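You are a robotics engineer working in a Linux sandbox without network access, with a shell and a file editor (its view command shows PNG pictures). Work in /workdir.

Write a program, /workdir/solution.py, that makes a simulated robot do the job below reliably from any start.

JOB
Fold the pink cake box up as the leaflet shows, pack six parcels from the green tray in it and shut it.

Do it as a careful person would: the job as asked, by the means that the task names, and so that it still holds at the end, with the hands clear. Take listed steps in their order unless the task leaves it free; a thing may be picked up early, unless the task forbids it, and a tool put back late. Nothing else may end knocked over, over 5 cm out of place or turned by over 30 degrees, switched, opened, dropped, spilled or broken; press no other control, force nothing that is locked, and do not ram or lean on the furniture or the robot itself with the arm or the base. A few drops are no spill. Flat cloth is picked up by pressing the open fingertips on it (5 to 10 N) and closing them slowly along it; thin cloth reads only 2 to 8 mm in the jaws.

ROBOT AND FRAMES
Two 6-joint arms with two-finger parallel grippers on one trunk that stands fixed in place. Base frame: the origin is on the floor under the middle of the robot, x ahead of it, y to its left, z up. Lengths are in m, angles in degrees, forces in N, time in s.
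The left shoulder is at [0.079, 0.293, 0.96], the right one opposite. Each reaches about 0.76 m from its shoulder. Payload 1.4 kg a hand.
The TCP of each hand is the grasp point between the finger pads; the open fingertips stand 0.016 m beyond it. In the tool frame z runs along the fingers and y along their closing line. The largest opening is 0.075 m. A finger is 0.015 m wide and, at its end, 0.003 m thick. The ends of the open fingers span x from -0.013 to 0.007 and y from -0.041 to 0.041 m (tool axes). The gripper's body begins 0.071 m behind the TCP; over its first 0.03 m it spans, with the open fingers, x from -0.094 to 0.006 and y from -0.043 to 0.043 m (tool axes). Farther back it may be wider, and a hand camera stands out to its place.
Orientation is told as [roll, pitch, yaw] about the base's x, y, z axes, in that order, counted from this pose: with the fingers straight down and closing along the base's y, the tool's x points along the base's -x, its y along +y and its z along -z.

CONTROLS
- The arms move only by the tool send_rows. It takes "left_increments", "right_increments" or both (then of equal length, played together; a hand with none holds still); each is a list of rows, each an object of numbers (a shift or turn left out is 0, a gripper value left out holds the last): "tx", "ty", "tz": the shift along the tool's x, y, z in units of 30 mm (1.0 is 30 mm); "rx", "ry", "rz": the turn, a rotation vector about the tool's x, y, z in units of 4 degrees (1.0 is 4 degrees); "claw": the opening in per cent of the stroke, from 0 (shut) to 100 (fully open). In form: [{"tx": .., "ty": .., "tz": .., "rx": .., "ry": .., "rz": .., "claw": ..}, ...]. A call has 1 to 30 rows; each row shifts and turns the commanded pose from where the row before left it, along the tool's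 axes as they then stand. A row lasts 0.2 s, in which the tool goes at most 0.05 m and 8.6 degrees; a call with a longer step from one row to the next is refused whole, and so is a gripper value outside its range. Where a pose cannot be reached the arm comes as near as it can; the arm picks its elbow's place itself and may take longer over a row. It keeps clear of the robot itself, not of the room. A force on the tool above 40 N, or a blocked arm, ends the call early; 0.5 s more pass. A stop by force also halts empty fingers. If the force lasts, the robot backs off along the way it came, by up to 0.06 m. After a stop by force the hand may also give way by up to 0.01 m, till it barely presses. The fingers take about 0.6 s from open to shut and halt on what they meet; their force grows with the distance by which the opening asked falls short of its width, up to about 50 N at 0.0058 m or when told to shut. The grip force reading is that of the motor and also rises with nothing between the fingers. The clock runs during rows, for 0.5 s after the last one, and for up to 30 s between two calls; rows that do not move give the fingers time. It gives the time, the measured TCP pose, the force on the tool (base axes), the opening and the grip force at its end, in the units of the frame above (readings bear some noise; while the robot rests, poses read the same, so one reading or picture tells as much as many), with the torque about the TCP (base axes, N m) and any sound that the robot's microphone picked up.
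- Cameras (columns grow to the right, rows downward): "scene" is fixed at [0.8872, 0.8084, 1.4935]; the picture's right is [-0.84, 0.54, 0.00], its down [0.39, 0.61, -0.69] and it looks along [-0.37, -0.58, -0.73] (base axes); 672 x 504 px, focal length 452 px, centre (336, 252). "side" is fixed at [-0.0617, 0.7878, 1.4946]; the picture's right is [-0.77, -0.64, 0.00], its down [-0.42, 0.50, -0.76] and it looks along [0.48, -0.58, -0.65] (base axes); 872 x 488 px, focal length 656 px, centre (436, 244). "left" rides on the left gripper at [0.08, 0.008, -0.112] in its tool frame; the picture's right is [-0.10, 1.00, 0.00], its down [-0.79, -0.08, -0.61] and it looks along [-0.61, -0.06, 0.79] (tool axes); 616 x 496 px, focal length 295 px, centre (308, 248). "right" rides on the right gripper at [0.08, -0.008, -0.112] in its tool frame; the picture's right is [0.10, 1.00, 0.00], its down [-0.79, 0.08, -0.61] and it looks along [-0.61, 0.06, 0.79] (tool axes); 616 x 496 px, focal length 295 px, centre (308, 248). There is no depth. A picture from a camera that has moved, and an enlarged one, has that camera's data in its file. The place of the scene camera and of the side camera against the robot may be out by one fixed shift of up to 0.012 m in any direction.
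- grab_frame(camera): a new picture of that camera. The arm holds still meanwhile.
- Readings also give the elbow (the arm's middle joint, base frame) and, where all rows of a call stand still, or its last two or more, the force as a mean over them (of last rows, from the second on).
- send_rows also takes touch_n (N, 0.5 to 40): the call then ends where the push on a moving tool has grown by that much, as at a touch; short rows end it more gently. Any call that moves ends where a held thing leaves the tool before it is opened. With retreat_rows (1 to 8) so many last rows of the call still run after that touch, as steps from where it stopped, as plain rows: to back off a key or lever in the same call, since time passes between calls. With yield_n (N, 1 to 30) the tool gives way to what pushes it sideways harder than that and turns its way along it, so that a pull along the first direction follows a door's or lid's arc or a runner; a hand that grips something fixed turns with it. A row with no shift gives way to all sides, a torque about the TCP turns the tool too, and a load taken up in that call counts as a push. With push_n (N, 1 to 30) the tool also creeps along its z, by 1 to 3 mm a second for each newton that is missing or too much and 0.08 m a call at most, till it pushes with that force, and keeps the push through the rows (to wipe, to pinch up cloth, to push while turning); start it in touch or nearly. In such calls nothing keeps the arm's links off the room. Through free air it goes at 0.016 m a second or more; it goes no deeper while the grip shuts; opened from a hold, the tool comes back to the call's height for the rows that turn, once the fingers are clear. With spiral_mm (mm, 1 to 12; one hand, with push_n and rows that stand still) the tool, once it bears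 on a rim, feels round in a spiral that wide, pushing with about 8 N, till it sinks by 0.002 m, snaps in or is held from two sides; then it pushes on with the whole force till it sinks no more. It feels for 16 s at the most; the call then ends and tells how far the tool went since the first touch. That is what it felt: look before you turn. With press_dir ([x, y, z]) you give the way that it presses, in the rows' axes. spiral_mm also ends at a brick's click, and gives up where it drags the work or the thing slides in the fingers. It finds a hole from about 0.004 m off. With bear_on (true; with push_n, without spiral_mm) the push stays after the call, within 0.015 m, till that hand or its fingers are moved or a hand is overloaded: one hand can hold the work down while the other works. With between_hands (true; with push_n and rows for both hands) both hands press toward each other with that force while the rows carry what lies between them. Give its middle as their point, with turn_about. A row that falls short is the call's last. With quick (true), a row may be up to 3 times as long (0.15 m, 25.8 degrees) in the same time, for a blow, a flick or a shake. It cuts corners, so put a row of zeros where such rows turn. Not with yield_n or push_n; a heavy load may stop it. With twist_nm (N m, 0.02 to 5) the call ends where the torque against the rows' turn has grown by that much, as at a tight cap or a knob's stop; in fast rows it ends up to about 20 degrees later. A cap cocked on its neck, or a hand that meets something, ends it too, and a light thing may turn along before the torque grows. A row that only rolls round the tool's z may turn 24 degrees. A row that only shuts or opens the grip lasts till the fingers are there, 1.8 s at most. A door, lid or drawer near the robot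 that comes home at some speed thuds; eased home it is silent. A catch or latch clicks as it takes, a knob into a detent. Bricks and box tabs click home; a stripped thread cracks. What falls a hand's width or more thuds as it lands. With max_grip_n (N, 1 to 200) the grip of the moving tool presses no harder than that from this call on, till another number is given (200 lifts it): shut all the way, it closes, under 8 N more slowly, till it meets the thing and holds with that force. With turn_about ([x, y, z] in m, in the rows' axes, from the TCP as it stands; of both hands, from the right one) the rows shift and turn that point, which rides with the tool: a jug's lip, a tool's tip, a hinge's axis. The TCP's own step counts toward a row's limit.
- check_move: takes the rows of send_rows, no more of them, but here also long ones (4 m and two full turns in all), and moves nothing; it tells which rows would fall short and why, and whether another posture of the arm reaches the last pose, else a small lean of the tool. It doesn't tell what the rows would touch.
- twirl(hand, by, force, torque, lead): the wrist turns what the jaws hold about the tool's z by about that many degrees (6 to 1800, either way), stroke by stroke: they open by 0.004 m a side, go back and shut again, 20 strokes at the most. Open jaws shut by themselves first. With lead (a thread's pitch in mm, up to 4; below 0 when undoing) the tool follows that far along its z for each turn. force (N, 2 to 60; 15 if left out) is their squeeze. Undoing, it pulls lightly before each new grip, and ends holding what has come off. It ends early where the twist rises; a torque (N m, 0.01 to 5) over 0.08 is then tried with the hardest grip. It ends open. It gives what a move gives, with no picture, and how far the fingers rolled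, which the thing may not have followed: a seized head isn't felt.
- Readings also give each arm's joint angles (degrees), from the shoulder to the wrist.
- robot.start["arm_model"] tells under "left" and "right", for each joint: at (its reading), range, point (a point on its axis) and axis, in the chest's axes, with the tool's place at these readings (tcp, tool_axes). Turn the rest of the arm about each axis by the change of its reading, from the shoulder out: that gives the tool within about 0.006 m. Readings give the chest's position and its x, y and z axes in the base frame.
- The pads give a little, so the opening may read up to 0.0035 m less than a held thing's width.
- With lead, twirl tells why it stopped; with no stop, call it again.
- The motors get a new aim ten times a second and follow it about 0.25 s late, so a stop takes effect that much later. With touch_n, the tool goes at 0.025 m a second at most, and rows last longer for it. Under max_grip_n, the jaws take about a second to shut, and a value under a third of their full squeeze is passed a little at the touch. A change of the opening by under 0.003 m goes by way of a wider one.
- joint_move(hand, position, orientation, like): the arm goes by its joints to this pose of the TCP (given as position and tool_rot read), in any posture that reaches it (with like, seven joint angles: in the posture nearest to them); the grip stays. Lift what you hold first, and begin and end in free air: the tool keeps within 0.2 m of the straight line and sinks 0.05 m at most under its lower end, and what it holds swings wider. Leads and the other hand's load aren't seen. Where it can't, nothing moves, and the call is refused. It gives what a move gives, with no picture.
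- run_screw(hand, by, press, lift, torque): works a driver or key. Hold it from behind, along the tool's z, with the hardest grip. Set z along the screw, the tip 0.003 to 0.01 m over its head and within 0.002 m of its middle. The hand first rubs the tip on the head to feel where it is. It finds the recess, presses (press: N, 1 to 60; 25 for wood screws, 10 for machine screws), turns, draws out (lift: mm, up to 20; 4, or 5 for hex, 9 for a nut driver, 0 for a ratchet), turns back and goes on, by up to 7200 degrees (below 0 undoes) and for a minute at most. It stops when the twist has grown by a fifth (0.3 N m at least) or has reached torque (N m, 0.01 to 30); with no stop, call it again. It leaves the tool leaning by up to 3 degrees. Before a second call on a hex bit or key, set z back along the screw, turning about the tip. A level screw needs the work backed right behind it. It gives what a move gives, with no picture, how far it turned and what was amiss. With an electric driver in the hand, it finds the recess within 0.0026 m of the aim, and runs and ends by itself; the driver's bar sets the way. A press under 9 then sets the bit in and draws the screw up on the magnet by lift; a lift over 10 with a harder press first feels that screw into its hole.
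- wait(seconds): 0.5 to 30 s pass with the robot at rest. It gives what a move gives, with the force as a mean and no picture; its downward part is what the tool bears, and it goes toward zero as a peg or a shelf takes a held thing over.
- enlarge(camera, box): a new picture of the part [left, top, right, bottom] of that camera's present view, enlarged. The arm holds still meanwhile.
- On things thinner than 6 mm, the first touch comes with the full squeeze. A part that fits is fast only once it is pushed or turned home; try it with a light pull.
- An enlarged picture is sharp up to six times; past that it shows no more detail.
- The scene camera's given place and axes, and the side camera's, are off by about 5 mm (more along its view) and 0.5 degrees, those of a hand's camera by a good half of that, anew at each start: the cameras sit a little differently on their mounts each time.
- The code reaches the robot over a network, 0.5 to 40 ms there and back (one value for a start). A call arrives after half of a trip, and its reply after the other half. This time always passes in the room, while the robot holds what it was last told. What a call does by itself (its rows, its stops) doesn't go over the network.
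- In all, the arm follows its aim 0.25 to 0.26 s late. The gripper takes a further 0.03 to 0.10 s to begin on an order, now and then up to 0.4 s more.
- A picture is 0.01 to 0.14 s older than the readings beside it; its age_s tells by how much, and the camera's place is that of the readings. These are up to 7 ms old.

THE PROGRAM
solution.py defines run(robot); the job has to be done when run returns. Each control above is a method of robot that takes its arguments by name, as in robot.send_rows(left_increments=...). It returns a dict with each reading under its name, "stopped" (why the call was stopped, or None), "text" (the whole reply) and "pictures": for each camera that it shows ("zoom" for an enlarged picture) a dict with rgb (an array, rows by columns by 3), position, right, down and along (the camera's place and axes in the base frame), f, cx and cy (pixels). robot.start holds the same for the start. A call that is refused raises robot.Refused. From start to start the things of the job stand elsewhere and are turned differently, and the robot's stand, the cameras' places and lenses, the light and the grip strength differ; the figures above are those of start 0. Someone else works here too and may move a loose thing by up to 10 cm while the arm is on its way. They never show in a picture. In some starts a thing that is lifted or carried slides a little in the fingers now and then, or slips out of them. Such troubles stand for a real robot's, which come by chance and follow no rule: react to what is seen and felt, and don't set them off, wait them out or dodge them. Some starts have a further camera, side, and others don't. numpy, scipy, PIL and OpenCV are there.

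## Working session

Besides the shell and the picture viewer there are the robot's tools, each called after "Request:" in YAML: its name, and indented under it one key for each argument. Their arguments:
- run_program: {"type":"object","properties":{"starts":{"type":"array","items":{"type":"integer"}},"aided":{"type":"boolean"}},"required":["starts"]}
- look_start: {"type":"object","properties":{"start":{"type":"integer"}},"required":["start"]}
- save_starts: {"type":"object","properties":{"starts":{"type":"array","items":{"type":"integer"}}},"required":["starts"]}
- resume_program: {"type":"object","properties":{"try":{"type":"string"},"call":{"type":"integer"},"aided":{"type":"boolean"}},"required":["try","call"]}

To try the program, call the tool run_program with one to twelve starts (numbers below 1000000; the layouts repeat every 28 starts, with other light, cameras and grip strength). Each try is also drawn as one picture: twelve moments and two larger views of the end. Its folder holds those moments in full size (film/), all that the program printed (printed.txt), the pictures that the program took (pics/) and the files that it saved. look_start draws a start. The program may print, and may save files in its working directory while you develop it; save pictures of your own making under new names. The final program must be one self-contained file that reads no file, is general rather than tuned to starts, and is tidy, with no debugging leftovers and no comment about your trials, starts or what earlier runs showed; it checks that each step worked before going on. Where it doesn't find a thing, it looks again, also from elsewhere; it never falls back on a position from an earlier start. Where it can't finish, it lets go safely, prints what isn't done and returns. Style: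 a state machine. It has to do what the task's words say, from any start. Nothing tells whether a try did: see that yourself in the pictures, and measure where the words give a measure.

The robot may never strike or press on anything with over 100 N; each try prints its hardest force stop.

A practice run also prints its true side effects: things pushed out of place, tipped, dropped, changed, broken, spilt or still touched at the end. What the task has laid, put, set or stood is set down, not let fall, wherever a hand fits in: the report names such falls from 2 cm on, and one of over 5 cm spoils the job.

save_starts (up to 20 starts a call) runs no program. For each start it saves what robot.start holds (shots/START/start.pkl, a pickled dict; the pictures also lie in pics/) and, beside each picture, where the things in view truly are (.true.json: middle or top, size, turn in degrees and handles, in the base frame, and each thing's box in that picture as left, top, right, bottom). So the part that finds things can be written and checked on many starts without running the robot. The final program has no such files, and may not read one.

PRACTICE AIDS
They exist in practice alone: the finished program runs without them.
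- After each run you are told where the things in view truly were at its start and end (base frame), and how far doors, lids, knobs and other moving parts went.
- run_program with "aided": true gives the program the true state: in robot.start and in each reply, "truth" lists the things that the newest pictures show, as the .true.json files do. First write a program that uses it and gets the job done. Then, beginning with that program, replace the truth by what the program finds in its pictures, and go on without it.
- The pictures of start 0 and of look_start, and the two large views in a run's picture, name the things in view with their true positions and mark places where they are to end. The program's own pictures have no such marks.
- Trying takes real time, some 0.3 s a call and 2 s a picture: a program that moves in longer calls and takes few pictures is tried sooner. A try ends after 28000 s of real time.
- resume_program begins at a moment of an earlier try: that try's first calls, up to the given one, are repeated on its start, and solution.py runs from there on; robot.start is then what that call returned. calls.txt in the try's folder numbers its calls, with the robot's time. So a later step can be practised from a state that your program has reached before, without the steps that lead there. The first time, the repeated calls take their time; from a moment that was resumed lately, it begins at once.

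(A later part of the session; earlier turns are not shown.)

```bash
cd /workdir; cat src/8_lid.py; ls; ls runs 2>/dev/null | tail -5
```

```text
# ---------------------------------------------------------------- the lid
LID_FLEX = 12
TUCK, TUCK_FOLD = 66, 118
# The angles of the back wall, the lid and its tuck: sprung open, ajar and shut.
LID_SHAPES = list(product(range(38, 79, 8), range(6, 63, 8), (25, 55, 85))) + [(87, lid, 86) for lid in range(65, 98, 3)]


def tuck_grip(world, angle, rest, offset, pitch, flip, tuck=TUCK):
    """The pose in which the jaws hold the edge of the tuck while the back wall is bent from its rest to this angle."""
    fold, shift = world.frames({'back': angle, 'lid': min(0.8 * (angle - rest), LID_FLEX), 'tuck': tuck})['tuck']
    across, outward, face = fold.T
    tool = about(face, pitch) @ np.column_stack([-flip * across, -flip * face, -outward])
    return fold @ mm(offset, 320, 0) + shift - tool @ TIP, tool


def lid_slope(world):
    """The angle at which the end of the open lid stands, seen from the foot of the back wall."""
    return world.angles['back'] + 0.77 * world.angles['lid']


def lid_block(world, back, lid):
    fold, shift = world.frames({'back': back, 'lid': lid})['lid']
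    return shift + fold @ mm(0, 217, 20), fold, mm(92, 81, 22)


def plan_tuck_lift(world):
    """The grip on the tuck with which to lift the lid off the table, and the angle that it gets to."""
    start = world.angles['back']
    for end in (46, 40, 35):
        motions = []
        for grip in product((0, -35), range(-10, 41, 10), (1, -1)):
            tcps, tools = map(np.array, zip(*(tuck_grip(world, angle, start, *grip) for angle in (start, end / 2, end))))
            if world.room_for('left', tcps[:1], tools[:1], 0.02, ['tuck'], other=[]) > 0:
                motions.append((0.2 * abs(grip[1]), tcps, tools, grip))
        if motions and (motion := handiest(world, 'left', motions, 0.004, 0, ignore=carried_by(['back']), other=[])):
            return motion[3], end
    raise Trouble('the tuck is out of reach')


def pin_floor(mover, swept):
    """The right hand holds the floor down, clear of the rising lid and of these blocks."""
    spots = [mm(x, y, 0) for y in (0, -25) for x in (0, -40, 40)]
    anchor = plan_pin(mover.world, 'right', spots, swept + [lid_block(mover.world, 92, 14)])
    if anchor is None:
        raise Trouble('the right hand cannot hold the floor down')
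    pin(mover, 'right', anchor, 14)


def lift_lid(mover):
    """Pinch the tuck, give it its last fold, and bend the back wall up by it till a finger fits under the lid."""
    world, arm, start = mover.world, mover.arms['left'], mover.world.angles['back']
    grip, end = plan_tuck_lift(world)
    mover.travel('left', backed(tuck_grip(world, start, start, *grip), 0.04), 0.04)
    pin_floor(mover, [block for angle in (start, end / 2, end)
                      for block in arm.blocks(arm.reach(*tuck_grip(world, angle, start, *grip))[0], 0.03)])
    mover.confirm('left')
    rest = 0.6 * (end - 12)
    way = [tuck_grip(world, angle, start, *grip) for angle in np.linspace(start, end, 14)]
    back = [tuck_grip(world, angle, rest, *grip) for angle in np.linspace(end, rest, 9)]
    folding = [tuck_grip(world, start, start, *grip, tuck) for tuck in np.linspace(TUCK, TUCK_FOLD, 7)]
    world.expect('tuck', TUCK, 5)
    world.loosen_together(('back', 'lid'), list(product(range(0, 31, 2), range(0, 13, 4))))
    mover.settle('left', backed(way[0], 0.035), 0.0015, 2)
    mover.follow('left', [backed(way[0], distance) for distance in (0.022, 0.01, 0, 0)])
    mover.grip('left', 0.)
    check_pinch(mover, 'tuck')
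    mover.follow('left', folding + folding[-1:] * 15)
    mover.follow('left', folding[::-1])
    mover.follow('left', way + way[-1:] * 16)
    mover.follow('left', back + back[-1:])
    mover.follow('left', back[-1:] * 3 + [backed(back[-1], distance) for distance in (0.01, 0.03, 0.05, 0.07)], 0.024)
    mover.look('left')


def behind_lid(world, back, lid, inset, gap=0.0045):
    """The point off the lid's outer face, so far in from its end."""
    fold, shift = world.frames({'back': back, 'lid': lid})['lid']
    return fold @ [0, 0.298 - inset, -gap] + shift


def pushing_point(world, back, lid):
    """Where a fingertip pushes the lid: near its end at first, later toward its middle, to leave room for the other hand."""
    inset = np.interp(back, [20, 50, 90], [0.024, 0.033, 0.023]) + np.interp(lid, [14, 30, 60], [0, 0.017, 0.072])
    return behind_lid(world, back, lid, inset)


def raising_points(world):
    """The way of a fingertip that comes in behind the end of the lid and pushes the back wall upright, and the lid's last angle."""
    bent = np.clip(world.angles['lid'] - 8, 0, 44)
    rest = min(lid_slope(world) - 0.77 * bent, 55)
    low = max(rest - 11, 3.5)
    points = [behind_lid(world, angle, bent, inset) for angle, inset in ((rest, -0.05), (low, -0.03), (low, -0.005), (low, 0.012))]
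    points += list(np.linspace(points[-1], pushing_point(world, low, bent), 2 + int(bent / 15))[1:-1])
    return points + [pushing_point(world, angle, bent + np.clip(0.5 * (angle - rest), 0, LID_FLEX))
                     for angle in np.linspace(low, 91, int((91 - low) / 4.5) + 1)[1:]], bent + LID_FLEX


def tip_at(point, tool):
    return point - tool @ TIP, tool


def plan_push(world, points, wanted_rake=22):
    """The handiest tool axes with which the shut fingers, coming from behind the lid, pass through these points.

    They are raked, so that the end of the lid rides up on them, and turn a flat side to it: their heel would press it down.
    """
    points, motions = np.array(points)[np.linspace(0, len(points) - 1, 7).round().astype(int)], []
    for rake, lean, heading in product(range(12, 37, 4), range(10, 45, 5), range(-180, 180, 10)):
        tool = world.box_axes @ turn(np.radians([-rake, -lean, 0])) @ about(UP, heading) @ FINGERS_DOWN
        if (heel := abs(tool[:, 0] @ world.box_axes[:, 1])) < 0.45:
            motions.append((0.7 * abs(rake - wanted_rake) + 0.45 * lean + 10 * heel, points - tool @ TIP, [tool] * len(points)))
    motion = handiest(world, 'left', motions, 0, 0.003, ignore=list(PANELS))
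    if motion is None:
        raise Trouble('the lid is out of reach')
    return motion[2][0]


def raise_back(mover):
    """Push the lid from behind till the back wall stands, and hold it there for the crease to set."""
    world = mover.world
    points, _ = raising_points(world)
    tool = plan_push(world, points, 32)
    mover.travel('left', tip_at(points[0], tool), 0.)
    if 'right' not in mover.pins:
        pin_floor(mover, mover.arms['left'].blocks())
    points, bent = raising_points(world)
    way_back = ([pushing_point(world, back, lid) for back, lid in np.linspace((91, bent), (42, bent - LID_FLEX), 12)]
                + [behind_lid(world, 40, bent - LID_FLEX, inset) for inset in (0.01, -0.02, -0.05)])
    world.loosen_together(('back', 'lid'), list(product(range(10, 63, 4), range(0, 41, 8))))
    mover.follow('left', [tip_at(point, tool) for point in points])
    mover.rest(8)
    mover.follow('left', [tip_at(point, tool) for point in way_back])
    unpin(mover, 'right')
    mover.park('right')


def plan_stop(world, other):
    """The tool axes with which the shut fingers of the right hand keep the box from sliding, and guide the tuck."""
    points = world.in_room([mm(0, -93, 30), mm(0, -125, 50), mm(0, -120, 140), tuck_point(62, 108), tuck_point(80, 108)])
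    lean = 40 * world.box_axes[:2, 1] + 10 * unit(world.box_place - world.arms['right'].points[0])[:2]
    motions = [(0.3 * cost, [points[0] - tool @ TIP], [tool]) for cost, tool in stances(lean, (0, 10, 20))
               if world.arms['right'].reach(points - tool @ TIP, np.array([tool] * len(points)))[1].min() > 4]
    motion = motions and handiest(world, 'right', motions, 0, 0.002, other=other)
    if not motion:
        raise Trouble('the front of the box is out of reach')
    return motion[2][0]


def tuck_frame(lid, tuck):
    return panel_frames({'back': 88, 'lid': lid + 4, 'tuck': tuck})['tuck']


def tuck_point(lid, tuck):
    """Where in the box's frame a fingertip bears on the outside of the tuck, above the rim."""
    fold, shift = tuck_frame(lid, tuck)
    return fold @ [0, 0.298 + np.interp(lid, [74, 80], [0.03, 0.015]), -0.0035] + shift


def on_lid(world, tool, *angles):
    return [tip_at(pushing_point(world, 90, lid), tool) for lid in angles]


def bend_tuck(mover, left, right, depth, lag):
    """Bend the tuck in to this angle and lower the lid, which lags behind by some degrees. Tells whether the tuck got past the rim."""
    world = mover.world

    def both(lids, tucks):
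        lids, tucks = np.broadcast_arrays(lids, tucks)
        efforts = np.interp(tucks, [55, 100], [0, 1])
        presses = [(-(2 + 5 * effort) * UP - 2 * effort * world.box_axes[:, 1], TIP) for effort in efforts]
        pushes = [(effort * (3.5 * world.box_axes @ tuck_frame(lid, tuck)[0][:, 2] + 1.5 * UP), TIP)
                  for lid, tuck, effort in zip(lids, tucks, efforts)]
        tips = [tip_at(world.in_room(tuck_point(*pair)), right) for pair in zip(lids, tucks)]
        mover.play({'left': mover.way_through('left', on_lid(world, left, *lids - np.interp(lids, [70, 80], [lag, 0])), presses),
                    'right': mover.way_through('right', tips, pushes)})

    mover.follow('left', on_lid(world, left, *np.array([58, 62, 62]) - lag), None, [(-2 * UP, TIP)])
    for tucks in ((-10, 5, 20, 32, 44, 55), (62, 70, 78), (85, 92, 98), (depth, depth)):
        both(62, tucks)
    for lids in ((64, 66, 68), (70, 72, 74), (76, 78, 80, 80)):
        both(lids, depth)
        if mover.arms['left'].force[2] > 14:
            both((74, 68, 62, 58, 58), (98, 92, 85, 70, 55))
            return False
    return True


def tuck_in(mover):
    """The left hand pushes the lid over; the right one backs the box at first, then bends the tuck in.

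    Meanwhile the lid is held between the two fingertips, so that the box does not slide. Returns the left tool's axes.
    """
    world, arm = mover.world, mover.arms['left']
    points, bent = raising_points(world)
    left = plan_push(world, points + [pushing_point(world, 90, lid) for lid in np.linspace(bent, 90, 13)])
    swept = [block for pose in on_lid(world, left, bent, 60, 90) for block in arm.blocks(arm.reach(*pose)[0], 0)]
    right = plan_stop(world, swept + [lid_block(world, 90, lid) for lid in (30, 45, 60)])

    def ahead(*places):
        return [tip_at(world.in_room(mm(0, *place)), right) for place in places]

    mover.travel('left', tip_at(points[0], left), 0.)
    mover.travel('right', *ahead((-115, 60)), 0.)
    mover.confirm('right')
    mover.follow('right', ahead((-113, 45), (-110, 32), (-103, 30), (-97, 30), (-93, 30), (-93, 30)))
    mover.settle('right', *ahead((-93, 30)), 0.002, 2)
    points, bent = raising_points(world)
    world.loosen_together(('back', 'lid', 'tuck'), LID_SHAPES)
    mover.follow('left', [tip_at(point, left) for point in points])
    mover.follow('left', on_lid(world, left, *np.arange(min(bent + 5, 55), 56, 5), 55))
    trouble = 'a wing is caught'
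    if pose_gap(arm.pose, *on_lid(world, left, 55))[0] < 0.01:
        mover.follow('right', ahead((-105, 35), (-125, 50), (-132, 80)))
        for depth, lag in ((108, 0), (114, 3), (118, -2)):
            mover.follow('right', ahead((-130, 110), (-115, 140)))
            if bend_tuck(mover, left, right, depth, lag):
                mover.follow('right', ahead((-82, 60), (-100, 66), (-120, 75), (-145, 90)))
                return left
        mover.follow('right', ahead((-120, 115), (-150, 120)))
        trouble = 'the tuck comes down on the rim'
    mover.follow('left', on_lid(world, left, *np.linspace(45, bent, 6)) + [tip_at(point, left) for point in points[::-1]])
    raise Trouble(trouble)


def press_lid(mover, tool, start, allowance):
    """Press the lid home from this angle; if it goes down, within the allowance, hold it there for its creases to set."""
    world, arm = mover.world, mover.arms['left']
    home, = on_lid(world, tool, 90)
    mover.follow('left', on_lid(world, tool, *np.arange(start, 90, 2), 90, 90), None, [(-6 * UP, TIP)])
    if (arm.pose[0] + arm.pose[1] @ lowest_tip(tool))[2] < pushing_point(world, 90, 90)[2] + allowance:
        mover.follow('left', [home] * 3, None, [(-9 * UP, TIP)])
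        mover.rest(10)
    mover.follow('left', [raised(home, height) for height in (0, 0.005, 0.01, 0.02, 0.04, 0.07, 0.1, 0.13)])


def shut_lid(mover):
    world = mover.world
    if world.angles['back'] + world.angles['lid'] < 150:
        return press_lid(mover, tuck_in(mover), 82, -0.002)
    tool = plan_push(world, [pushing_point(world, 90, lid) for lid in (60, 90)])
    mover.travel('left', raised(*on_lid(world, tool, 72), 0.02), 0.)
    press_lid(mover, tool, 72, 0.001)
b
bak
build.py
dev
dry.txt
p
pics
rect.py
runs
sheet.py
shots
solution.py
src
start0
079_start181
079_start186
079_start191
079_start193
079_start194
```

```bash
cd /workdir; cat src/4_sight.py
```

```text
# ---------------------------------------------------------------- seeing
HINGES = [name for name in PANELS if name != 'floor']
# The state that the pictures keep up to date: errors of both arms and of the scene camera, the box's
# turn and place, the angles of its creases, and the play in the arm at the latest picture.
ERRORS = {'left': slice(0, 48), 'right': slice(48, 96)}
SCENE, BOX, CREASES, PLAY = slice(96, 102), slice(102, 108), slice(108, 122), slice(122, 128)
STATES = 128
COARSE = 4
WIDE_REACHES = (12, 12, 8, 8, 5, 5, 3, 3, 3)
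Edges = namedtuple('Edges', 'owner points pixels normals flat cut banded')
OTHER = {'left': 'right', 'right': 'left'}


def sample(image, pixels):
    pixels = (np.atleast_3d(pixels) if pixels.ndim > 2 else pixels[None]).astype(np.float32) - 0.5
    return cv2.remap(image, pixels[..., 0], pixels[..., 1], cv2.INTER_LINEAR, borderMode=cv2.BORDER_REPLICATE)


def blurred(image, width):
    return cv2.GaussianBlur(image, (0, 0), width)


class View:
    """A picture, and where its camera stood."""

    def __init__(self, world, camera, picture):
        self.world, self.arm = world, world.arms.get(camera)
        self.rgb, self.f = picture['rgb'], picture['f']
        self.centre = np.array([picture['cx'], picture['cy']])
        self.given = camera_pose(picture)
        self.log = np.log(self.rgb.astype(np.float32) + 25)
        self.pinkness = np.clip(self.log[..., 2] - self.log[..., 1], -0.3, 0.08)
        self.magenta = self.log @ np.float32([1, -2, 1])
        self.locate()
        self.hidden = self.behind_robot()

    def locate(self):
        """Update the camera's true pose, and how it turns and shifts with the state."""
        state, slopes = self.world.state, np.zeros((6, STATES))
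        if self.arm is None:
            self.axes, self.place = turn(state[SCENE][:3]) @ self.given[1], self.given[0] + state[SCENE][3:]
            slopes[:, SCENE] = np.eye(6)
        else:
            arm, first = self.arm, ERRORS[self.arm.name].start
            place, axes = arm.corrected(*self.given)
            tcp, tool, points, joint_axes, links = arm.true_chain(arm.joints)
            mount, play = arm.errors[MOUNT], state[PLAY]
            place, axes = place + tool @ mount[3:], turn(tool @ mount[:3]) @ axes
            self.place = tcp + turn(play[:3]) @ (place - tcp) + play[3:]
            self.axes = turn(play[:3]) @ axes
            for i, torque in enumerate(arm.weight_torques(arm.joints)):
                k = first + 6 * i
                slopes[:3, k:k + 3] = slopes[3:, k + 3:k + 6] = links[i]
                slopes[3:, k:k + 3] = cross(links[i].T, place - points[i]).T
                slopes[:, first + SAG.start + i] = torque * np.r_[joint_axes[i], cross(joint_axes[i], place - points[i])]
            k = first + MOUNT.start
            slopes[:3, k:k + 3] = slopes[3:, k + 3:k + 6] = tool
            slopes[:, PLAY] = np.eye(6)
            slopes[3:, PLAY.start:PLAY.start + 3] = cross(np.eye(3), place - tcp).T
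        self.slopes = slopes

    def depth(self, points):
        return (points - self.place) @ self.axes[:, 2]

    def project(self, points):
        seen = (points - self.place) @ self.axes
        return self.centre + self.f * seen[..., :2] / np.maximum(seen[..., 2:], 0.004)

    def on_level(self, pixels, height):
        """Where the rays of these pixels meet a level plane."""
        rays = np.concatenate([(pixels - self.centre) / self.f, np.ones_like(pixels[..., :1])], -1) @ self.axes.T
        return self.place + rays * (height - self.place[2]) / np.minimum(rays[..., 2:], -1e-3)

    def pixel_slopes(self, points, normals):
        """Pixels that the points move along the normals for each metre in the room."""
        seen = (points - self.place) @ self.axes
        slope = np.column_stack([normals, -(normals * seen[:, :2]).sum(1) / seen[:, 2]]) * self.f / seen[:, 2:]
        return slope @ self.axes.T

    @cached_property
    def bands(self):
        """How much each pixel looks like the grey cut edge of the card, seen against more card."""
        magenta = np.clip(self.magenta, -0.05, 0.35)
        return (blurred(magenta, 5) - blurred(magenta, 1.5)) / 0.05

    def edge_match(self, reach):
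        """A function that scores edge points: by the band there, or by how much more like card it is inside than outside."""
        cardness = blurred(self.pinkness / 0.2 + self.log[..., 2] / 2 + np.clip(self.magenta, -0.15, 0.25) / 0.6, 0.43 * reach)
        bands = cv2.dilate(self.bands, np.ones((int(reach) // 2 * 2 + 1,) * 2))

        def match(pixels, normals, banded):
            contrast = sample(cardness, pixels - reach * normals) - sample(cardness, pixels + reach * normals)
            return (np.clip(np.where(banded, sample(bands, pixels), contrast), -0.1, 1) - 0.3).sum(-1)

        return match

    @cached_property
    def pink(self):
        """A coarse picture: 1 where it is pink, -1 for other colours, and 0 where the box may be hidden."""
        pink = np.clip((blurred(self.magenta, 1.5) - 0.08) / 0.1, -1, 1)
        pink[self.hidden | (self.rgb[..., 1] > 245) | (self.magenta < -0.45)] = 0
        height, width = np.array(pink.shape) // COARSE
        return cv2.resize(pink[:height * COARSE, :width * COARSE], (width, height), interpolation=cv2.INTER_AREA)

    def area_match(self, frames):
        """The pink, less the other colours, that these panels cover (in pixels)."""
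        return COARSE ** 2 * (self.pink * self.silhouette(frames, COARSE)).sum()

    def silhouette(self, frames, shrink=1):
        """Which pixels these panels cover, in a picture made smaller by this factor."""
        mask = np.zeros(np.array(self.hidden.shape) // shrink, np.uint8)
        for name, (fold, shift) in frames.items():
            corners = PANELS[name][3] @ fold[:, :2].T + shift
            depths = self.depth(corners) - 0.02
            if depths.min() < 0:
                corners = np.array([point for a, b, da, db in zip(corners, np.roll(corners, -1, 0), depths, np.roll(depths, -1))
                                    for point in [a] * int(da > 0) + ([a + (b - a) * da / (da - db)] if da * db < 0 else [])])
            if len(corners):
                cv2.fillPoly(mask, [np.round(16 * (self.project(corners) / shrink - 0.5)).astype(np.int32)], 1, shift=4)
        return mask

    def behind_robot(self):
        mask = np.zeros(self.rgb.shape[:2], np.uint8)
        for arm in self.world.arms.values():
            for body in arm.bodies()[:4 if arm is self.arm else None]:
                if (self.depth(body) > 0.02).all() or arm is self.arm:
                    corners = np.clip(self.project(body), -5000, 5000).astype(np.int32)
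                    cv2.fillConvexPoly(mask, cv2.convexHull(corners), 1)
        return cv2.dilate(mask, np.ones((13, 13))) > 0

    def shows(self, points):
        """Which of the points lie in the picture and not behind the robot."""
        pixels, (height, width) = self.project(points), self.hidden.shape
        shown = (self.depth(points) > 0.03) & (pixels > 3).all(1) & (pixels < [width - 3, height - 3]).all(1)
        shown[shown] = ~self.hidden[pixels[shown, 1].astype(int), pixels[shown, 0].astype(int)]
        return shown


class World:
    """What is known of the arms' errors and of the box; every picture refines it (a Kalman filter)."""

    def __init__(self, start):
        self.state, self.cover = np.zeros(STATES), np.zeros((STATES, STATES))
        self.arms = {name: Arm(name, start, self.state[part]) for name, part in ERRORS.items()}
        for name, part in ERRORS.items():
            self.cover[part, part] = self.arms[name].error_spread()
        self.doubt(SCENE, [np.radians(0.6)] * 3 + [0.01] * 3)
        self.doubt(BOX, [1e-3] * 3 + [1e-4] * 3)
        self.doubt(CREASES, [0.3] * len(HINGES))
        self.state[BOX.stop - 1] = TABLE + CARD / 2
        self.blocks, self.loose, self.table_edge = {}, {}, 0.

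    def doubt(self, part, spread):
        self.cover[part, part] += np.diag(np.square(spread))

    def box_may_move(self, distance, degrees):
        self.doubt(BOX, [0, 0, np.radians(degrees), distance, distance, 0])

    def expect(self, hinge, angle, spread):
        k = CREASES.start + HINGES.index(hinge)
        self.state[k], self.cover[k], self.cover[:, k] = angle, 0, 0
        self.cover[k, k] = spread ** 2
        self.loose = {hinges: ballot for hinges, ballot in self.loose.items() if hinge not in hinges}

    def loosen(self, hinge, least, most):
        self.loosen_together([hinge], np.arange(least, most + 0.1, 2)[:, None])

    def loosen_together(self, hinges, options):
        """From now on, the pictures vote on which of these sets of angles the creases have."""
        options = np.array(options, float)
        for hinge, angles in zip(hinges, options.T):
            self.expect(hinge, np.median(angles), 30)
        self.loose[tuple(hinges)] = options, np.zeros(len(options))

    @property
    def angles(self):
        return dict(zip(HINGES, self.state[CREASES]))

    @property
    def box_axes(self):
        tilt_x, tilt_y, yaw = self.state[BOX][:3]
        return turn([tilt_x, tilt_y, 0]) @ turn([0, 0, yaw])

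    @property
    def box_place(self):
        return self.state[BOX][3:].copy()

    @property
    def box_lie(self):
        """The box's x, y and turn on the table."""
        return np.array([*self.box_place[:2], np.degrees(self.state[BOX][2])])

    @box_lie.setter
    def box_lie(self, lie):
        self.state[BOX][2:5] = np.radians(lie[2]), lie[0], lie[1]

    def move_box(self, pivot, shift, degrees):
        place = pivot + about(UP, degrees) @ (self.box_place - pivot) + shift
        self.box_lie = *place[:2], self.box_lie[2] + degrees

    def outline(self, panels=tuple(PANELS)):
        """The corners of these panels in the room."""
        return np.vstack([PANELS[name][3] @ fold[:, :2].T + shift for name, (fold, shift) in self.frames().items() if name in panels])

    def in_room(self, points):
        return self.box_place + np.asarray(points) @ self.box_axes.T

    def in_box(self, points):
        return (np.asarray(points) - self.box_place) @ self.box_axes

    def frames(self, angles=None):
        axes, place = self.box_axes, self.box_place
        return {name: (axes @ fold, place + axes @ shift)
                for name, (fold, shift) in panel_frames(angles or self.angles).items()}

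    def gaps(self, points, ignore=(), angles=None):
        """How far the points are from the table and the things on it."""
        gaps = points[..., 2] - TABLE - CARD
        for name, (fold, shift) in self.frames(angles).items():
            outline = PANELS[name][3]
            if name not in ignore and (outline @ fold[2, :2]).max() + shift[2] > TABLE + 0.006:
                low, high = np.r_[outline.min(0), -CARD / 2], np.r_[outline.max(0), CARD / 2]
                gaps = np.minimum(gaps, gap_to_block((points - shift) @ fold, low, high))
        for place, axes, half in self.blocks.values():
            gaps = np.minimum(gaps, gap_to_block((points - place) @ axes, -half, half))
        return gaps

    def room_for(self, hand, tcps, tools, opening, ignore=(), angles=None, other=None, berth=0.008, rough=False):
        """For each pose of a hand, the room that it has to spare; below 0 it comes too near to something.

        The other arm is given a berth. It counts where it stands, unless blocks are given in its stead.
        """
        skin, needed = (values[::13 if rough else 1] for values in hand_skin(opening))
        points = tcps[:, None] + skin @ np.swapaxes(tools, 1, 2)
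        spare = (self.gaps(points, ignore, angles) - needed).min(1)
        other = self.arms[OTHER[hand]].blocks() if other is None else other
        if other:
            spine = self.arms[hand].spine(self.arms[hand].reach(tcps, tools)[0])
            points, needed = np.hstack([points, spine]), np.r_[needed, [LINK] * spine.shape[1]] + berth
            low, high = points.min((0, 1)), points.max((0, 1))
            for place, axes, half in other:
                if gap_to_block(place, low, high) < np.linalg.norm(half) + 0.08:
                    spare = np.minimum(spare, (gap_to_block((points - place) @ axes, -half, half) - needed).min(1))
        return spare

    def edges(self, view, frames, which=None):
        """Those of the edge points that the view should show.

        Against the table an edge is an outline: one that points up shows its white cut, and counts at the far face of
        the card, the others at the near one. Against more card, only the band of a cut edge is to be seen.
        """
        index = np.arange(len(EDGE_OWNER)) if which is None else np.flatnonzero(which)
        owner, kind = EDGE_OWNER[index], EDGE_KIND[index]
        folds, shifts = (np.array(v)[owner] for v in zip(*frames.values()))
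        points = np.einsum('nij,nj->ni', folds, EDGE_PLACE[index]) + shifts
        outward, face = np.einsum('nij,nj->ni', folds, EDGE_NORMAL[index]), folds[:, :, 2]
        rays = (view.place - points) / np.linalg.norm(view.place - points, axis=1, keepdims=True)
        facing = (rays * face).sum(1)
        cut = (outward[:, 2] > 0.35) & ((rays * outward).sum(1) > 0.25)
        pixels = view.project(points)
        along = view.project(points + 1e-4 * cross(face, outward)) - pixels
        normals = along[:, ::-1] * [1, -1] / (np.linalg.norm(along, axis=1, keepdims=True) + 1e-12)
        normals *= np.where((normals * (view.project(points + 1e-4 * outward) - pixels)).sum(1) < 0, -1, 1)[:, None]
        card = view.silhouette(frames)
        beyond, within = (sample(card, np.clip(pixels + side * normals, -9, 9999))[0] > 0 for side in (4, -4))
        banded = cut & (kind == 'cut') & beyond & within
        points = points + face * (np.where(cut == (facing > 0), -CARD / 2, CARD / 2) * ~banded)[:, None]
        seen = view.shows(points) & (banded | (~beyond | (kind == 'slot')) & (np.abs(facing) > 0.1))
        for k, (name, (fold, shift)) in enumerate(frames.items()):
            eye, ends = (view.place - shift) @ fold, (points - shift) @ fold
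            through = seen & (owner != k) & (ends[:, 2] * eye[2] < 0)
            if through.any():
                share = ends[through, 2:] / (ends[through, 2:] - eye[2])
                seen[through] = ~inside(PANELS[name][3], ends[through] + share * (eye - ends[through]))
        return Edges(owner[seen], points[seen], view.project(points[seen]), normals[seen], face[seen, 2] > 0.97, cut[seen], banded[seen])

    def edge_slopes(self, view, frames, points, normals, owner):
        """How far the edge points move along their pixel normals with each part of the state."""
        pull = view.pixel_slopes(points, normals)
        slopes = -np.hstack([cross(points - view.place, pull), pull]) @ view.slopes
        slopes[:, BOX] = np.hstack([cross(points - self.box_place, pull), pull])
        for index, name in enumerate(PANELS):
            mine = owner == index
            while PANELS[name][0] and mine.any():
                (fold, shift), (parent, hinge, out, _) = frames[name], PANELS[name]
                motion = cross(fold @ cross(out, UP), points[mine] - fold @ hinge - shift)
                slopes[mine, CREASES.start + HINGES.index(name)] = np.radians((motion * pull[mine]).sum(1))
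                name = parent
        return slopes

    def fresh_play(self):
        self.state[PLAY], self.cover[PLAY], self.cover[:, PLAY] = 0, 0, 0
        self.doubt(PLAY, [np.radians(0.12)] * 3 + [0.0004] * 3)

    def fit_box(self, view, reaches):
        """Lay the model's edges on those in the picture. Returns the share found and the number looked for."""
        self.fresh_play()
        before, known = self.state.copy(), np.linalg.inv(self.cover)
        coarse, fine = blurred(view.pinkness, 2) / 0.02, blurred(view.pinkness, 1) / 0.025
        blue, magenta = blurred(view.log[..., 2], 0.7) / 0.05, blurred(np.clip(view.magenta, -0.2, 0.3), 1) / 0.04
        for reach in reaches:
            view.locate()
            frames = self.frames()
            edges = self.edges(view, frames)
            if len(edges.points) < 20:
                self.state[:] = before
                return 0., len(edges.points)
            offsets, strengths = np.select(
                [edges.banded, edges.flat, edges.cut, True],
                [find_steps(image, edges.pixels, edges.normals, reach, image is view.bands)
                 for image in (view.bands, *((coarse, coarse) if reach > 6 else (blue, fine)), magenta)])
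            slopes = self.edge_slopes(view, frames, edges.points, edges.normals, edges.owner)
            trust, step = np.clip(strengths, 0, 1), np.zeros(STATES)
            for _ in range(5):
                misses = offsets - slopes @ step
                weights = trust / (1 + (4 * misses / reach) ** 2) ** 2 / (reach / 2.5) ** 2
                information = known + slopes.T @ (slopes * weights[:, None])
                step = np.linalg.solve(information, slopes.T @ (weights * offsets) - known @ (self.state - before))
            self.state += step
        self.cover = np.linalg.inv(information)
        self.cover = (self.cover + self.cover.T) / 2
        view.locate()
        return np.mean((np.abs(misses) < 1.2 + 0.0003 * view.f / view.depth(edges.points)) & (trust > 0.5)), len(misses)

    def search_place(self, view, distance, degrees):
        """Try places and turns of the box for the best match with the picture."""
        edges = self.edges(view, self.frames(), ~edges_of(carried_by(self.unseen())))
        if len(edges.points) < 20:
            return
        points, normals, banded = (v[::1 + len(v) // 150] for v in (edges.points, edges.normals, edges.banded))
        match = view.edge_match(max(3, 0.09 * distance * view.f / np.median(view.depth(points))))
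        steps, middle, best = np.linspace(-distance, distance, 21), points.mean(0), (-np.inf,)
        shifts = np.stack(np.meshgrid(steps, steps, [0.]), -1).reshape(-1, 3)
        for yaw in np.linspace(-degrees, degrees, 11):
            turned = middle + (points - middle) @ about(UP, yaw).T
            scores = (match(view.project(turned + shifts[:, None]), normals, banded)
                      - 8 * np.linalg.norm(shifts, axis=1) / distance - 8 * abs(yaw) / degrees)
            if scores.max() > best[0]:
                best = scores.max(), shifts[scores.argmax()], yaw
        self.move_box(middle, *best[1:])

    def search_table(self, view, margin=40):
        """Of all places and likely turns of the box, take those in which it covers the most pink in a picture from afar."""
        pink = np.pad(view.pink, margin)
        for yaws in (range(-84, 85, 12), range(-16, 17, 4), range(-6, 7, 2)):
            start, pixel, found = self.box_lie, view.project(self.box_place), []
            for yaw in yaws:
                self.box_lie = start + [0, 0, yaw]
                scores = cv2.matchTemplate(pink, view.silhouette(self.frames(), COARSE).astype(np.float32), cv2.TM_CCORR)
                _, score, _, corner = cv2.minMaxLoc(scores)
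                found.append((score, *view.on_level(pixel + COARSE * (np.array(corner) - margin), TABLE)[:2], wrapped(start[2] + yaw)))
            self.box_lie = max(found)[1:]

    def unseen(self):
        return [hinge for hinges, (_, votes) in self.loose.items() if not votes.any() for hinge in hinges]

    def search_creases(self, view):
        """Add the picture's votes for the angles of the loose creases."""
        edge_match, unseen = view.edge_match(3), self.unseen()
        for hinges, (options, votes) in list(self.loose.items()):
            mine, votes = edges_of(carried_by(hinges)), votes.copy()
            scale = (np.median(view.depth(self.outline(carried_by(hinges)))) / view.f) ** 2 / 6e-5
            for k, option in enumerate(options):
                frames = self.frames({**self.angles, **dict(zip(hinges, option))})
                edges = self.edges(view, frames, mine)
                votes[k] += scale * view.area_match(frames)
                if len(edges.pixels):
                    votes[k] += edge_match(edges.pixels, edges.normals, edges.banded)[0]
            if np.ptp(votes) > 3:
                best = options[votes.argmax()]
                if hinges[0] in unseen or np.abs(best - [self.angles[hinge] for hinge in hinges]).max() > 5:
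                    for hinge, angle in zip(hinges, best):
                        self.expect(hinge, angle, 4)
                self.loose[hinges] = options, votes - votes.max()

    def study(self, view, distance=0.02, reaches=(8, 5, 5, 3, 3, 3), askew=0, needed=0.42):
        """Learn from a picture where the box is, within this distance of where it was. Returns False if it is not there."""
        before = best = self.state.copy(), self.cover.copy(), dict(self.loose)
        counts = []
        for search in sorted({0, min(distance, 0.02), distance}):
            self.recall(view, *before)
            self.doubt(CREASES, [0.5] * len(HINGES))
            if askew:
                self.aim_roughly(view, askew)
            if search > 0.02:
                self.search_place(view, search, 200 * search)
            if search:
                self.search_place(view, 0.02, 5)
            if distance:
                self.box_may_move(0.004, 1.5)
            self.search_creases(view)
            share, count = self.fit_box(view, reaches)
            counts.append(count)
            if share > needed and count > 30:
                best, needed = (self.state.copy(), self.cover.copy(), dict(self.loose)), share + 0.06
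            if needed > 0.9:
                break
        self.recall(view, *best)
        return best is not before or counts[0] <= 30

    def recall(self, view, state, cover, loose):
        self.state[:], self.cover, self.loose = state, cover.copy(), dict(loose)
        view.locate()

    def aim_roughly(self, view, degrees):
        """Turn a camera of uncertain aim till the card's outline falls on pink."""
        pinkness, edges = blurred(view.pinkness, 2.5), self.edges(view, self.frames())
        rays = np.column_stack([(edges.pixels - view.centre) / view.f, np.ones(len(edges.pixels))])
        steps = np.radians(np.arange(-degrees, degrees + 0.1))

        def score(change):
            turned = rays @ turn(change)
            moved = view.centre + view.f * turned[:, :2] / turned[:, 2:]
            return (sample(pinkness, moved - 4 * edges.normals) - sample(pinkness, moved + 4 * edges.normals)).sum()

        if len(rays) > 20:
            best = max(((a, b, c) for a in steps for b in steps for c in np.radians([-3, 0, 3])), key=score)
            self.measure(view.slopes[:3], view.axes @ best, np.radians(1.5))
            view.locate()

    def measure(self, slopes, misses, spread):
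        gain = self.cover @ slopes.T @ np.linalg.inv(slopes @ self.cover @ slopes.T + spread ** 2 * np.eye(len(misses)))
        self.state += gain @ misses
        self.cover = self.cover - gain @ slopes @ self.cover

    def fit_fingertips(self, view):
        """Find the open fingertips in a hand's own picture: they tell how its camera is mounted."""
        arm, found = view.arm, 0
        grey = blurred(view.log.mean(2), 0.8)
        for side in (1, -1):
            self.fresh_play()
            view.locate()
            tcp, tool = arm.pose
            corners = (mm((5, 7.2, -10), (5, 2.7, 15), (5, 2, 16), (5, 0.4, 16), (4, 0, 16), (-6, 0, 16), (-18, 0, 3))
                       + [0, arm.opening / 2, 0]) * [1, side, 1]
            pixels = view.project(tcp + corners @ tool.T)
            line = np.vstack([np.linspace(a, b, n + 2)[1:-1] for a, b, n in zip(pixels, pixels[1:], (10, 2, 4, 2, 6, 4))])
            normals = np.vstack([[unit([(b - a)[1], (a - b)[0]])] * n
                                 for a, b, n in zip(pixels, pixels[1:], (10, 2, 4, 2, 6, 4))]) * -side
            shift = np.zeros(2)
            for reach, pitch in ((24, 1), (1.5, 0.125)):
                shifts = shift + np.stack(np.meshgrid(*[np.arange(-reach, reach + 0.01, pitch)] * 2), -1).reshape(-1, 2)
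                moved = line + shifts[:, None]
                contrast = sample(grey, moved + normals) - sample(grey, moved - normals)
                score = np.minimum(contrast, 0.25 if pitch == 1 else 9).mean(1)
                shift = shifts[score.argmax()]
            if np.percentile(contrast[score.argmax()], 15) > 0.15:
                apex = np.repeat([tcp + tool @ corners[2]], 2, 0)
                pull = view.pixel_slopes(apex, np.eye(2))
                slopes, k = np.zeros((2, STATES)), ERRORS[arm.name].start + MOUNT.start
                slopes[:, k:k + 6] = -np.hstack([cross(apex - view.place, pull) @ tool, pull @ tool])
                self.measure(slopes, shift, 0.5)
                found += 1
        view.locate()
        return found


def edges_of(panels):
    return np.isin(EDGE_OWNER, [index for index, name in enumerate(PANELS) if name in panels])


def gap_to_block(points, low, high):
    beyond = np.maximum(low - points, points - high)
    return np.linalg.norm(np.maximum(beyond, 0), axis=-1) + np.minimum(beyond.max(-1), 0)


def find_steps(image, pixels, normals, reach, peaks=False):
    """Along each normal, how far off the image falls most steeply (or peaks), and by how much."""
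    steps = np.arange(-reach, reach + 0.1, 0.5)
    profile = sample(image, pixels[:, None] + steps[:, None] * normals[:, None])
    falls, steps = profile[:, 1:-1] if peaks else profile[:, :-2] - profile[:, 2:], steps[1:-1]
    best = np.clip((falls * np.exp(-0.5 * (steps / reach) ** 2)).argmax(1), 1, len(steps) - 2)
    left, middle, right = (falls[np.arange(len(best)), best + k] for k in (-1, 0, 1))
    between = np.clip(0.5 * (left - right) / np.minimum(left - 2 * middle + right, -1e-9), -1, 1)
    return steps[best] + 0.5 * between, middle
```

```bash
cd /workdir; cat src/6_motion.py
```

```text
# ---------------------------------------------------------------- moving
FELL_SHORT = 'the arm did not follow'
PARKED = {name: (np.array([0.28, side * 0.42, TABLE + 0.21]), about(UP, side * 25) @ FINGERS_DOWN)
          for name, side in (('left', 1), ('right', -1))}


def between(start, end, share):
    (p0, r0), (p1, r1) = start, end
    return p0 + share * (p1 - p0), r0 @ turn(share * turn_vector(r0.T @ r1))


def pose_gap(start, end):
    return np.linalg.norm(end[0] - start[0]), np.degrees(np.linalg.norm(turn_vector(start[1].T @ end[1])))


def lies_apart(one, other, distance, degrees):
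    return np.linalg.norm(one[:2] - other[:2]) > distance or abs(wrapped(one[2] - other[2])) > degrees


def carried_along(pose, start, end):
    """Where a pose goes when the box goes from one lie to another."""
    change = about(UP, end[2] - start[2])
    return np.r_[end[:2], 0] + change @ (pose[0] - np.r_[start[:2], 0]), change @ pose[1]


def held(values, k):
    return values[min(k, len(values) - 1)]


def raised(pose, height):
    return pose[0] + height * UP, pose[1]


def backed(pose, distance):
    return pose[0] - distance * pose[1][:, 2], pose[1]


class Mover:
    """Takes true poses of the hands and turns them into rows."""

    def __init__(self, robot, world):
        self.robot, self.world, self.arms = robot, world, world.arms
        self.aims = {name: arm.joints.copy() for name, arm in self.arms.items()}
        self.trims = {name: np.zeros(3) for name in self.arms}
        self.reply, self.adrift, self.pins, self.clicks = robot.start, set(), {}, 0

    def call(self, control, **arguments):
        reply = getattr(self.robot, control)(**arguments)
        self.clicks += str(reply.get('heard')).count('click')
        if 'left_position' in reply:
            self.reply = reply
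            for arm in self.arms.values():
                arm.read(reply)
        return reply

    def rest(self, seconds=0.5):
        self.call('wait', seconds=seconds)

    def view(self, camera):
        return View(self.world, camera, self.call('grab_frame', camera=camera)['pictures'][camera])

    def close_view(self, middle, half_width=0.24):
        """The scene camera's picture of the surroundings of a point, enlarged."""
        whole = View(self.world, 'scene', self.robot.start['pictures']['scene'])
        size = np.array(whole.hidden.shape[::-1], float)
        half = min(whole.f * half_width / whole.depth(middle), size[0] / 2) * size / size[0]
        centre = np.clip(whole.project(middle), half, size - half)
        reply = self.call('enlarge', camera='scene', box=[float(v) for v in (*(centre - half), *(centre + half))])
        return View(self.world, 'scene', reply['pictures']['zoom'])

    def glance(self, name, distance=0.02):
        """Bring the box's place and its loose creases up to date by what a hand sees from where it is."""
        self.rest()
        return self.world.study(self.view(name), distance)

    def look(self, name, distance=0.02):
        """The same where much depends on it, with the scene camera's second opinion."""
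        if not self.glance(name, distance):
            raise Trouble('the box is not where it was')
        self.second_opinion()

    def second_opinion(self):
        if self.world.loose:
            self.world.study(self.close_view(self.world.outline(carried_by(sum(self.world.loose, ()))).mean(0)), 0)

    def confirm(self, name, *poses):
        """Make sure that the box still lies about where it did, and suit poses that were planned for it."""
        lie = self.world.box_lie
        if not self.glance(name) or lies_apart(lie, self.world.box_lie, 0.014, 5):
            raise Trouble('the box has moved')
        return [carried_along(pose, lie, self.world.box_lie) for pose in poses]

    def peer(self, name, eye, targets, unlike=(), opening=None):
        """A picture of the targets, by a hand's camera from about this point."""
        self.travel(name, plan_look(self.world, name, eye, targets, unlike), opening)
        self.rest()
        return self.view(name)

    def park(self, name, opening=None):
        if pose_gap(self.aim(name), PARKED[name])[0] > 0.02:
            self.travel(name, PARKED[name], opening)

    def withdraw(self):
        """Park the right hand, and the left one first if that may be in its way."""
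        if self.way_to('right', PARKED['right'], 0)[0] > 1e-4:
            self.park('left')
        self.park('right')

    def let_go(self, name, keep_grip=False):
        """Ease any press, open the jaws somewhat and lift the hand clear."""
        arm = self.arms[name]
        self.pins.pop(name, None)
        if arm.pose[0][2] < TABLE + 0.09:
            self.play({name: [arm.joints] * 4}, None if keep_grip else {name: arm.opening + 0.016})
            self.play({name: self.way_up(name, self.aims[name], 0.13)})

    def squeeze(self, name):
        return self.reply[name + '_finger_force']

    def aim(self, name):
        """The true pose that the hand was last sent to."""
        return self.arms[name].true_chain(self.aims[name])[:2]

    def resume_from_reading(self, name):
        arm = self.arms[name]
        arm.command, self.aims[name], self.trims[name] = arm.reading, arm.joints.copy(), np.zeros(3)

    def realign(self, name):
        """After a stop, the commanded pose is not known well; a move by the joints sets it afresh."""
        self.resume_from_reading(name)
        command, reply = self.arms[name].command, self.reply
        try:
            self.call('joint_move', hand=name, position=reply[name + '_position'],
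                      orientation=reply[name + '_tool_rot'], like=reply[name + '_joint angles'])
        except self.robot.Refused:
            self.adrift.add(name)
            return
        self.arms[name].command = command
        self.adrift.discard(name)

    def along_lines(self, name, poses, speed=0.1, seed=None):
        """Joint angles for each row of a way along straight lines through the poses."""
        arm, joints = self.arms[name], self.aims[name] if seed is None else seed
        way, start = [], arm.true_chain(joints)[:2]
        for end in poses:
            distance, degrees = pose_gap(start, end)
            count = max(1, int(np.ceil(max(distance / (0.2 * speed), degrees / min(7., 100 * speed)) - 0.05)))
            for share in np.arange(1, count + 1) / count:
                last, joints = joints, arm.solve(*between(start, end, share), joints)
                if joints is None or np.abs(joints - last).max() > 0.6:
                    raise Trouble(f'the {name} hand cannot reach {np.round(end[0], 3)}')
                way.append(joints)
            start = end
        return way

    def along_joints(self, name, start, end):
        chain, way = self.arms[name].chain, [start]
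        for share in np.linspace(0, 1, 121)[1:]:
            joints = start + share * (end - start)
            distance, degrees = pose_gap(chain(way[-1])[:2], chain(joints)[:2])
            if distance > 0.036 or degrees > 6 or share == 1:
                way.append(joints)
        return way[1:]

    def rows_to(self, name, joints, claw):
        """The row that takes the commanded pose to these joint angles."""
        arm, self.aims[name] = self.arms[name], joints
        (p0, r0), (p1, r1) = arm.command, arm.chain(joints)[:2]
        distance, degrees = pose_gap((p0, r0), (p1 + self.trims[name], r1))
        p1, r1 = arm.command = between((p0, r0), (p1 + self.trims[name], r1), 1 / max(1, distance / 0.049, degrees / 8.5))
        values = np.r_[(p1 - p0) @ r0 / 0.03, np.degrees(turn_vector(r0.T @ r1)) / 4]
        row = dict(zip(('tx', 'ty', 'tz', 'rx', 'ry', 'rz'), map(float, values)))
        if claw is not None:
            row['claw'] = float(np.clip(100 * claw / STROKE, 0, 100))
        return row

    def play(self, ways, claws=None, carrying=False, insist=False, **options):
        """Send the hands along their ways of joint angles together. Returns why they were stopped, if so.

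        Card that gives way between the jaws is reported as a lost load; unless a load is carried, the rows go on.
        If insisted on, they also go on after a stop by force, which a fingertip that skids under its press brings about.
        """
        claws = {name: np.atleast_1d(claw) for name, claw in (claws or {}).items()}
        steps = [{name: (held(way, k), held(claws.get(name, [None]), k)) for name, way in ways.items()}
                 for k in range(max(map(len, ways.values())))]
        stops = 0
        while steps:
            rows = {name + '_increments': [self.rows_to(name, *step[name]) for step in steps[:30]] for name in steps[0]}
            reply = self.call('send_rows', **rows, **options)
            if stopped := reply['stopped']:
                stops, row = stops + 1, re.search(r'row (\d+)', stopped)
                standing = {name: (aim, None) for name, aim in self.aims.items()}
                self.adrift = set(self.arms)
                for name in self.arms:
                    self.resume_from_reading(name)
                if not row or stops > 3 or not ('left the tool' in stopped and not carrying or 'force' in stopped and insist):
                    return stopped
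                steps = [{**standing, **step} for step in steps[min(int(row[1]), len(steps)) - 1:]]
                steps = [{name: (self.aims[name] + share * (joints - self.aims[name]), None) for name, (joints, _) in steps[0].items()}
                         for share in (0.35, 0.7, 1)] + steps
                continue
            for name in steps[0]:
                distance, degrees = pose_gap(self.arms[name].command, self.arms[name].reading)
                if 'out of reach' in reply['text'] or distance > 0.13 or degrees > 40:
                    self.realign(name)
                    return FELL_SHORT
            steps = steps[30:]
        return None

    def line(self, name, poses, speed=0.1, opening=None, **options):
        claws = None if opening is None else {name: opening}
        return self.play({name: self.along_lines(name, poses, speed)}, claws, **options)

    def grip(self, name, opening, **options):
        return self.play({name: [self.aims[name]]}, {name: opening}, **options)

    def way_through(self, name, poses, pushes=None):
        """A row for each pose; a push is a force and the point of the tool that is to give it."""
        arm, joints, way = self.arms[name], self.aims[name], []
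        for k, pose in enumerate(poses):
            joints = arm.solve(*pose, joints)
            if joints is None:
                raise Trouble(f'the {name} hand cannot reach {np.round(pose[0], 3)}')
            way.append(arm.pushing(joints, *held(pushes, k)) if pushes else joints)
        return way

    def follow(self, name, poses, openings=None, pushes=None, **options):
        claws = None if openings is None else {name: openings}
        return self.play({name: self.way_through(name, poses, pushes)}, claws, **options)

    def way_to(self, name, pose, opening):
        """The cost and the rows of a way up, over by the joints and down, at the least height that keeps well clear of everything."""
        arm, goal = self.arms[name], self.arms[name].solve(*pose)
        if goal is None:
            raise Trouble(f'the {name} hand cannot reach {np.round(pose[0], 3)}')
        best = np.inf, None
        for height in (0, 0.08, 0.12, 0.17, 0.23, 0.3):
            up, down = self.way_up(name, self.aims[name], height), self.way_up(name, goal, height)
            way = up + self.along_joints(name, up[-1], down[-1]) + down[-2::-1]
            tcps, tools = map(np.array, zip(*(arm.true_chain(joints)[:2] for joints in way)))
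            room = self.world.room_for(name, tcps, tools, max(opening, arm.opening))
            gone = np.r_[0, np.cumsum(np.linalg.norm(np.diff(tcps, axis=0), axis=1) + 0.03 * np.abs(np.diff(way, axis=0)).max(1))]
            wanted = np.minimum(np.minimum(room[0] + 0.2 * gone, room[-1] + 0.2 * (gone[-1] - gone)), 0.02)
            lack = np.square(np.maximum(wanted - room, 0)).sum()
            if lack + 1e-4 * height < best[0]:
                best = lack + 1e-4 * height, way[1:]
            if lack < 1e-5:
                break
        return best

    def way_up(self, name, joints, height):
        arm, way = self.arms[name], [joints]
        tcp, tool = arm.true_chain(joints)[:2]
        rise = TABLE + height - tcp[2]
        for lift in np.linspace(0, rise, int(np.ceil(max(rise, 0) / 0.025)) + 1)[1:]:
            higher = arm.solve(tcp + lift * UP, tool, way[-1], np.array([3, 3, 20, 3, 3, 3]))
            way.append(way[-1] + [0, -0.06, 0, 0, 0, 0] if higher is None else higher)
        return way

    def travel(self, name, pose, opening=None):
        for _ in range(2):
            if name in self.adrift:
                self.realign(name)
            _, way = self.way_to(name, pose, self.arms[name].opening if opening is None else opening)
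            if opening is None:
                stopped = self.play({name: way + way[-1:]}, carrying=True)
            else:
                stopped = self.play({name: way + way[-1:]}, {name: opening}, max_grip_n=200)
            if stopped != FELL_SHORT:
                break
        if stopped:
            raise Trouble(f'the {name} hand was stopped on its way ({stopped})')

    def settle(self, name, pose, within=0.0008, tries=4):
        """Make up for friction and sag till the free hand truly stands at the pose."""
        arm = self.arms[name]
        for _ in range(tries):
            miss = pose[0] - arm.pose[0]
            if np.linalg.norm(miss) < within:
                break
            self.trims[name] = self.trims[name] + 0.8 * np.clip(self.aim(name)[0] - arm.pose[0], -0.01, 0.01)
            self.line(name, [pose, pose])
        return np.linalg.norm(pose[0] - arm.pose[0])


TIP = mm(0, 0, 16)


def stances(lean=(0, 0), spread=(0, 12, 24, 36), headings=range(-180, 180, 20)):
    """Ways to hold a hand, each with its departure from the wanted lean (degrees toward x and y)."""
    for size in spread:
        for direction in range(0, 360, 45 if size else 360):
            x, y = np.add(lean, size * ray(direction))
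            for heading in headings:
                yield size, turn(np.radians([y, -x, 0])) @ about(UP, heading) @ FINGERS_DOWN


def handiest(world, hand, motions, opening, room=0.012, **scene):
    """Of these motions (cost, TCPs, tool axes and whatever else), the one that suits the arm best, or None."""
    arm, motions = world.arms[hand], list(motions)
    costs, tcps, tools = (np.array(column) for column in list(zip(*motions))[:3])
    joints, slack = arm.reach(tcps, tools)
    slack = np.where(np.abs(np.diff(joints, axis=1, prepend=joints[:, :1])).max((1, 2)) < 1.5, slack.min(1), -1)
    worths = np.minimum(slack, 22) - costs - 1.5 * np.abs(joints[:, 0] - arm.joints).max(1)
    order = np.array([k for k in np.argsort(-worths) if slack[k] > 4], int)
    best, chosen = -np.inf, None
    for batch in np.array_split(order, len(order) // 40 + 1):
        if not len(batch) or worths[batch[0]] <= best:
            break
        spares = world.room_for(hand, np.vstack(tcps[batch]), np.vstack(tools[batch]), opening, rough=True, **scene)
        for k, spare in zip(batch, spares.reshape(len(batch), -1).min(1)):
            if spare > 0 and worths[k] - 1500 * max(room - spare, 0) > best:
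                spare = world.room_for(hand, tcps[k], tools[k], opening, **scene).min()
                if spare > 0 and (worth := worths[k] - 1500 * max(room - spare, 0)) > best:
                    best, chosen = worth, motions[k]
    return chosen


def plan_look(world, hand, eye, targets, unlike):
    """The handiest pose from which a hand's camera sees the targets past its fingers, unlike the given tool axes."""
    arm, motions = world.arms[hand], []
    homeward = unit((arm.points[0] - eye) * [1, 1, 0])
    for lean, tool in stances(spread=(0, 15, 30, 45)):
        novelty = min((min(pose_gap((eye, tool), (eye, other))[1], 60) for other in unlike), default=0)
        for shift in (-0.04, 0, 0.04, 0.09, 0.15):
            place = eye + shift * homeward
            seen = (targets - place) @ (tool @ arm.camera[1])
            across, down = np.abs(seen[:, 0]) / np.maximum(seen[:, 2], 0.01), seen[:, 1] / np.maximum(seen[:, 2], 0.01)
            share = np.mean((across < 1) & (down > -0.8) & (down < np.minimum(0.02 + 1.1 * across, 0.58)))
            motions.append((0.12 * lean + 150 * abs(shift) - 60 * share - 0.3 * novelty, [place - tool @ arm.camera[0]], [tool]))
    motion = handiest(world, hand, motions, STROKE, 0.03)
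    if motion is None:
        raise Trouble(f'the {hand} hand finds no place to look from')
    return motion[1][0], motion[2][0]
```

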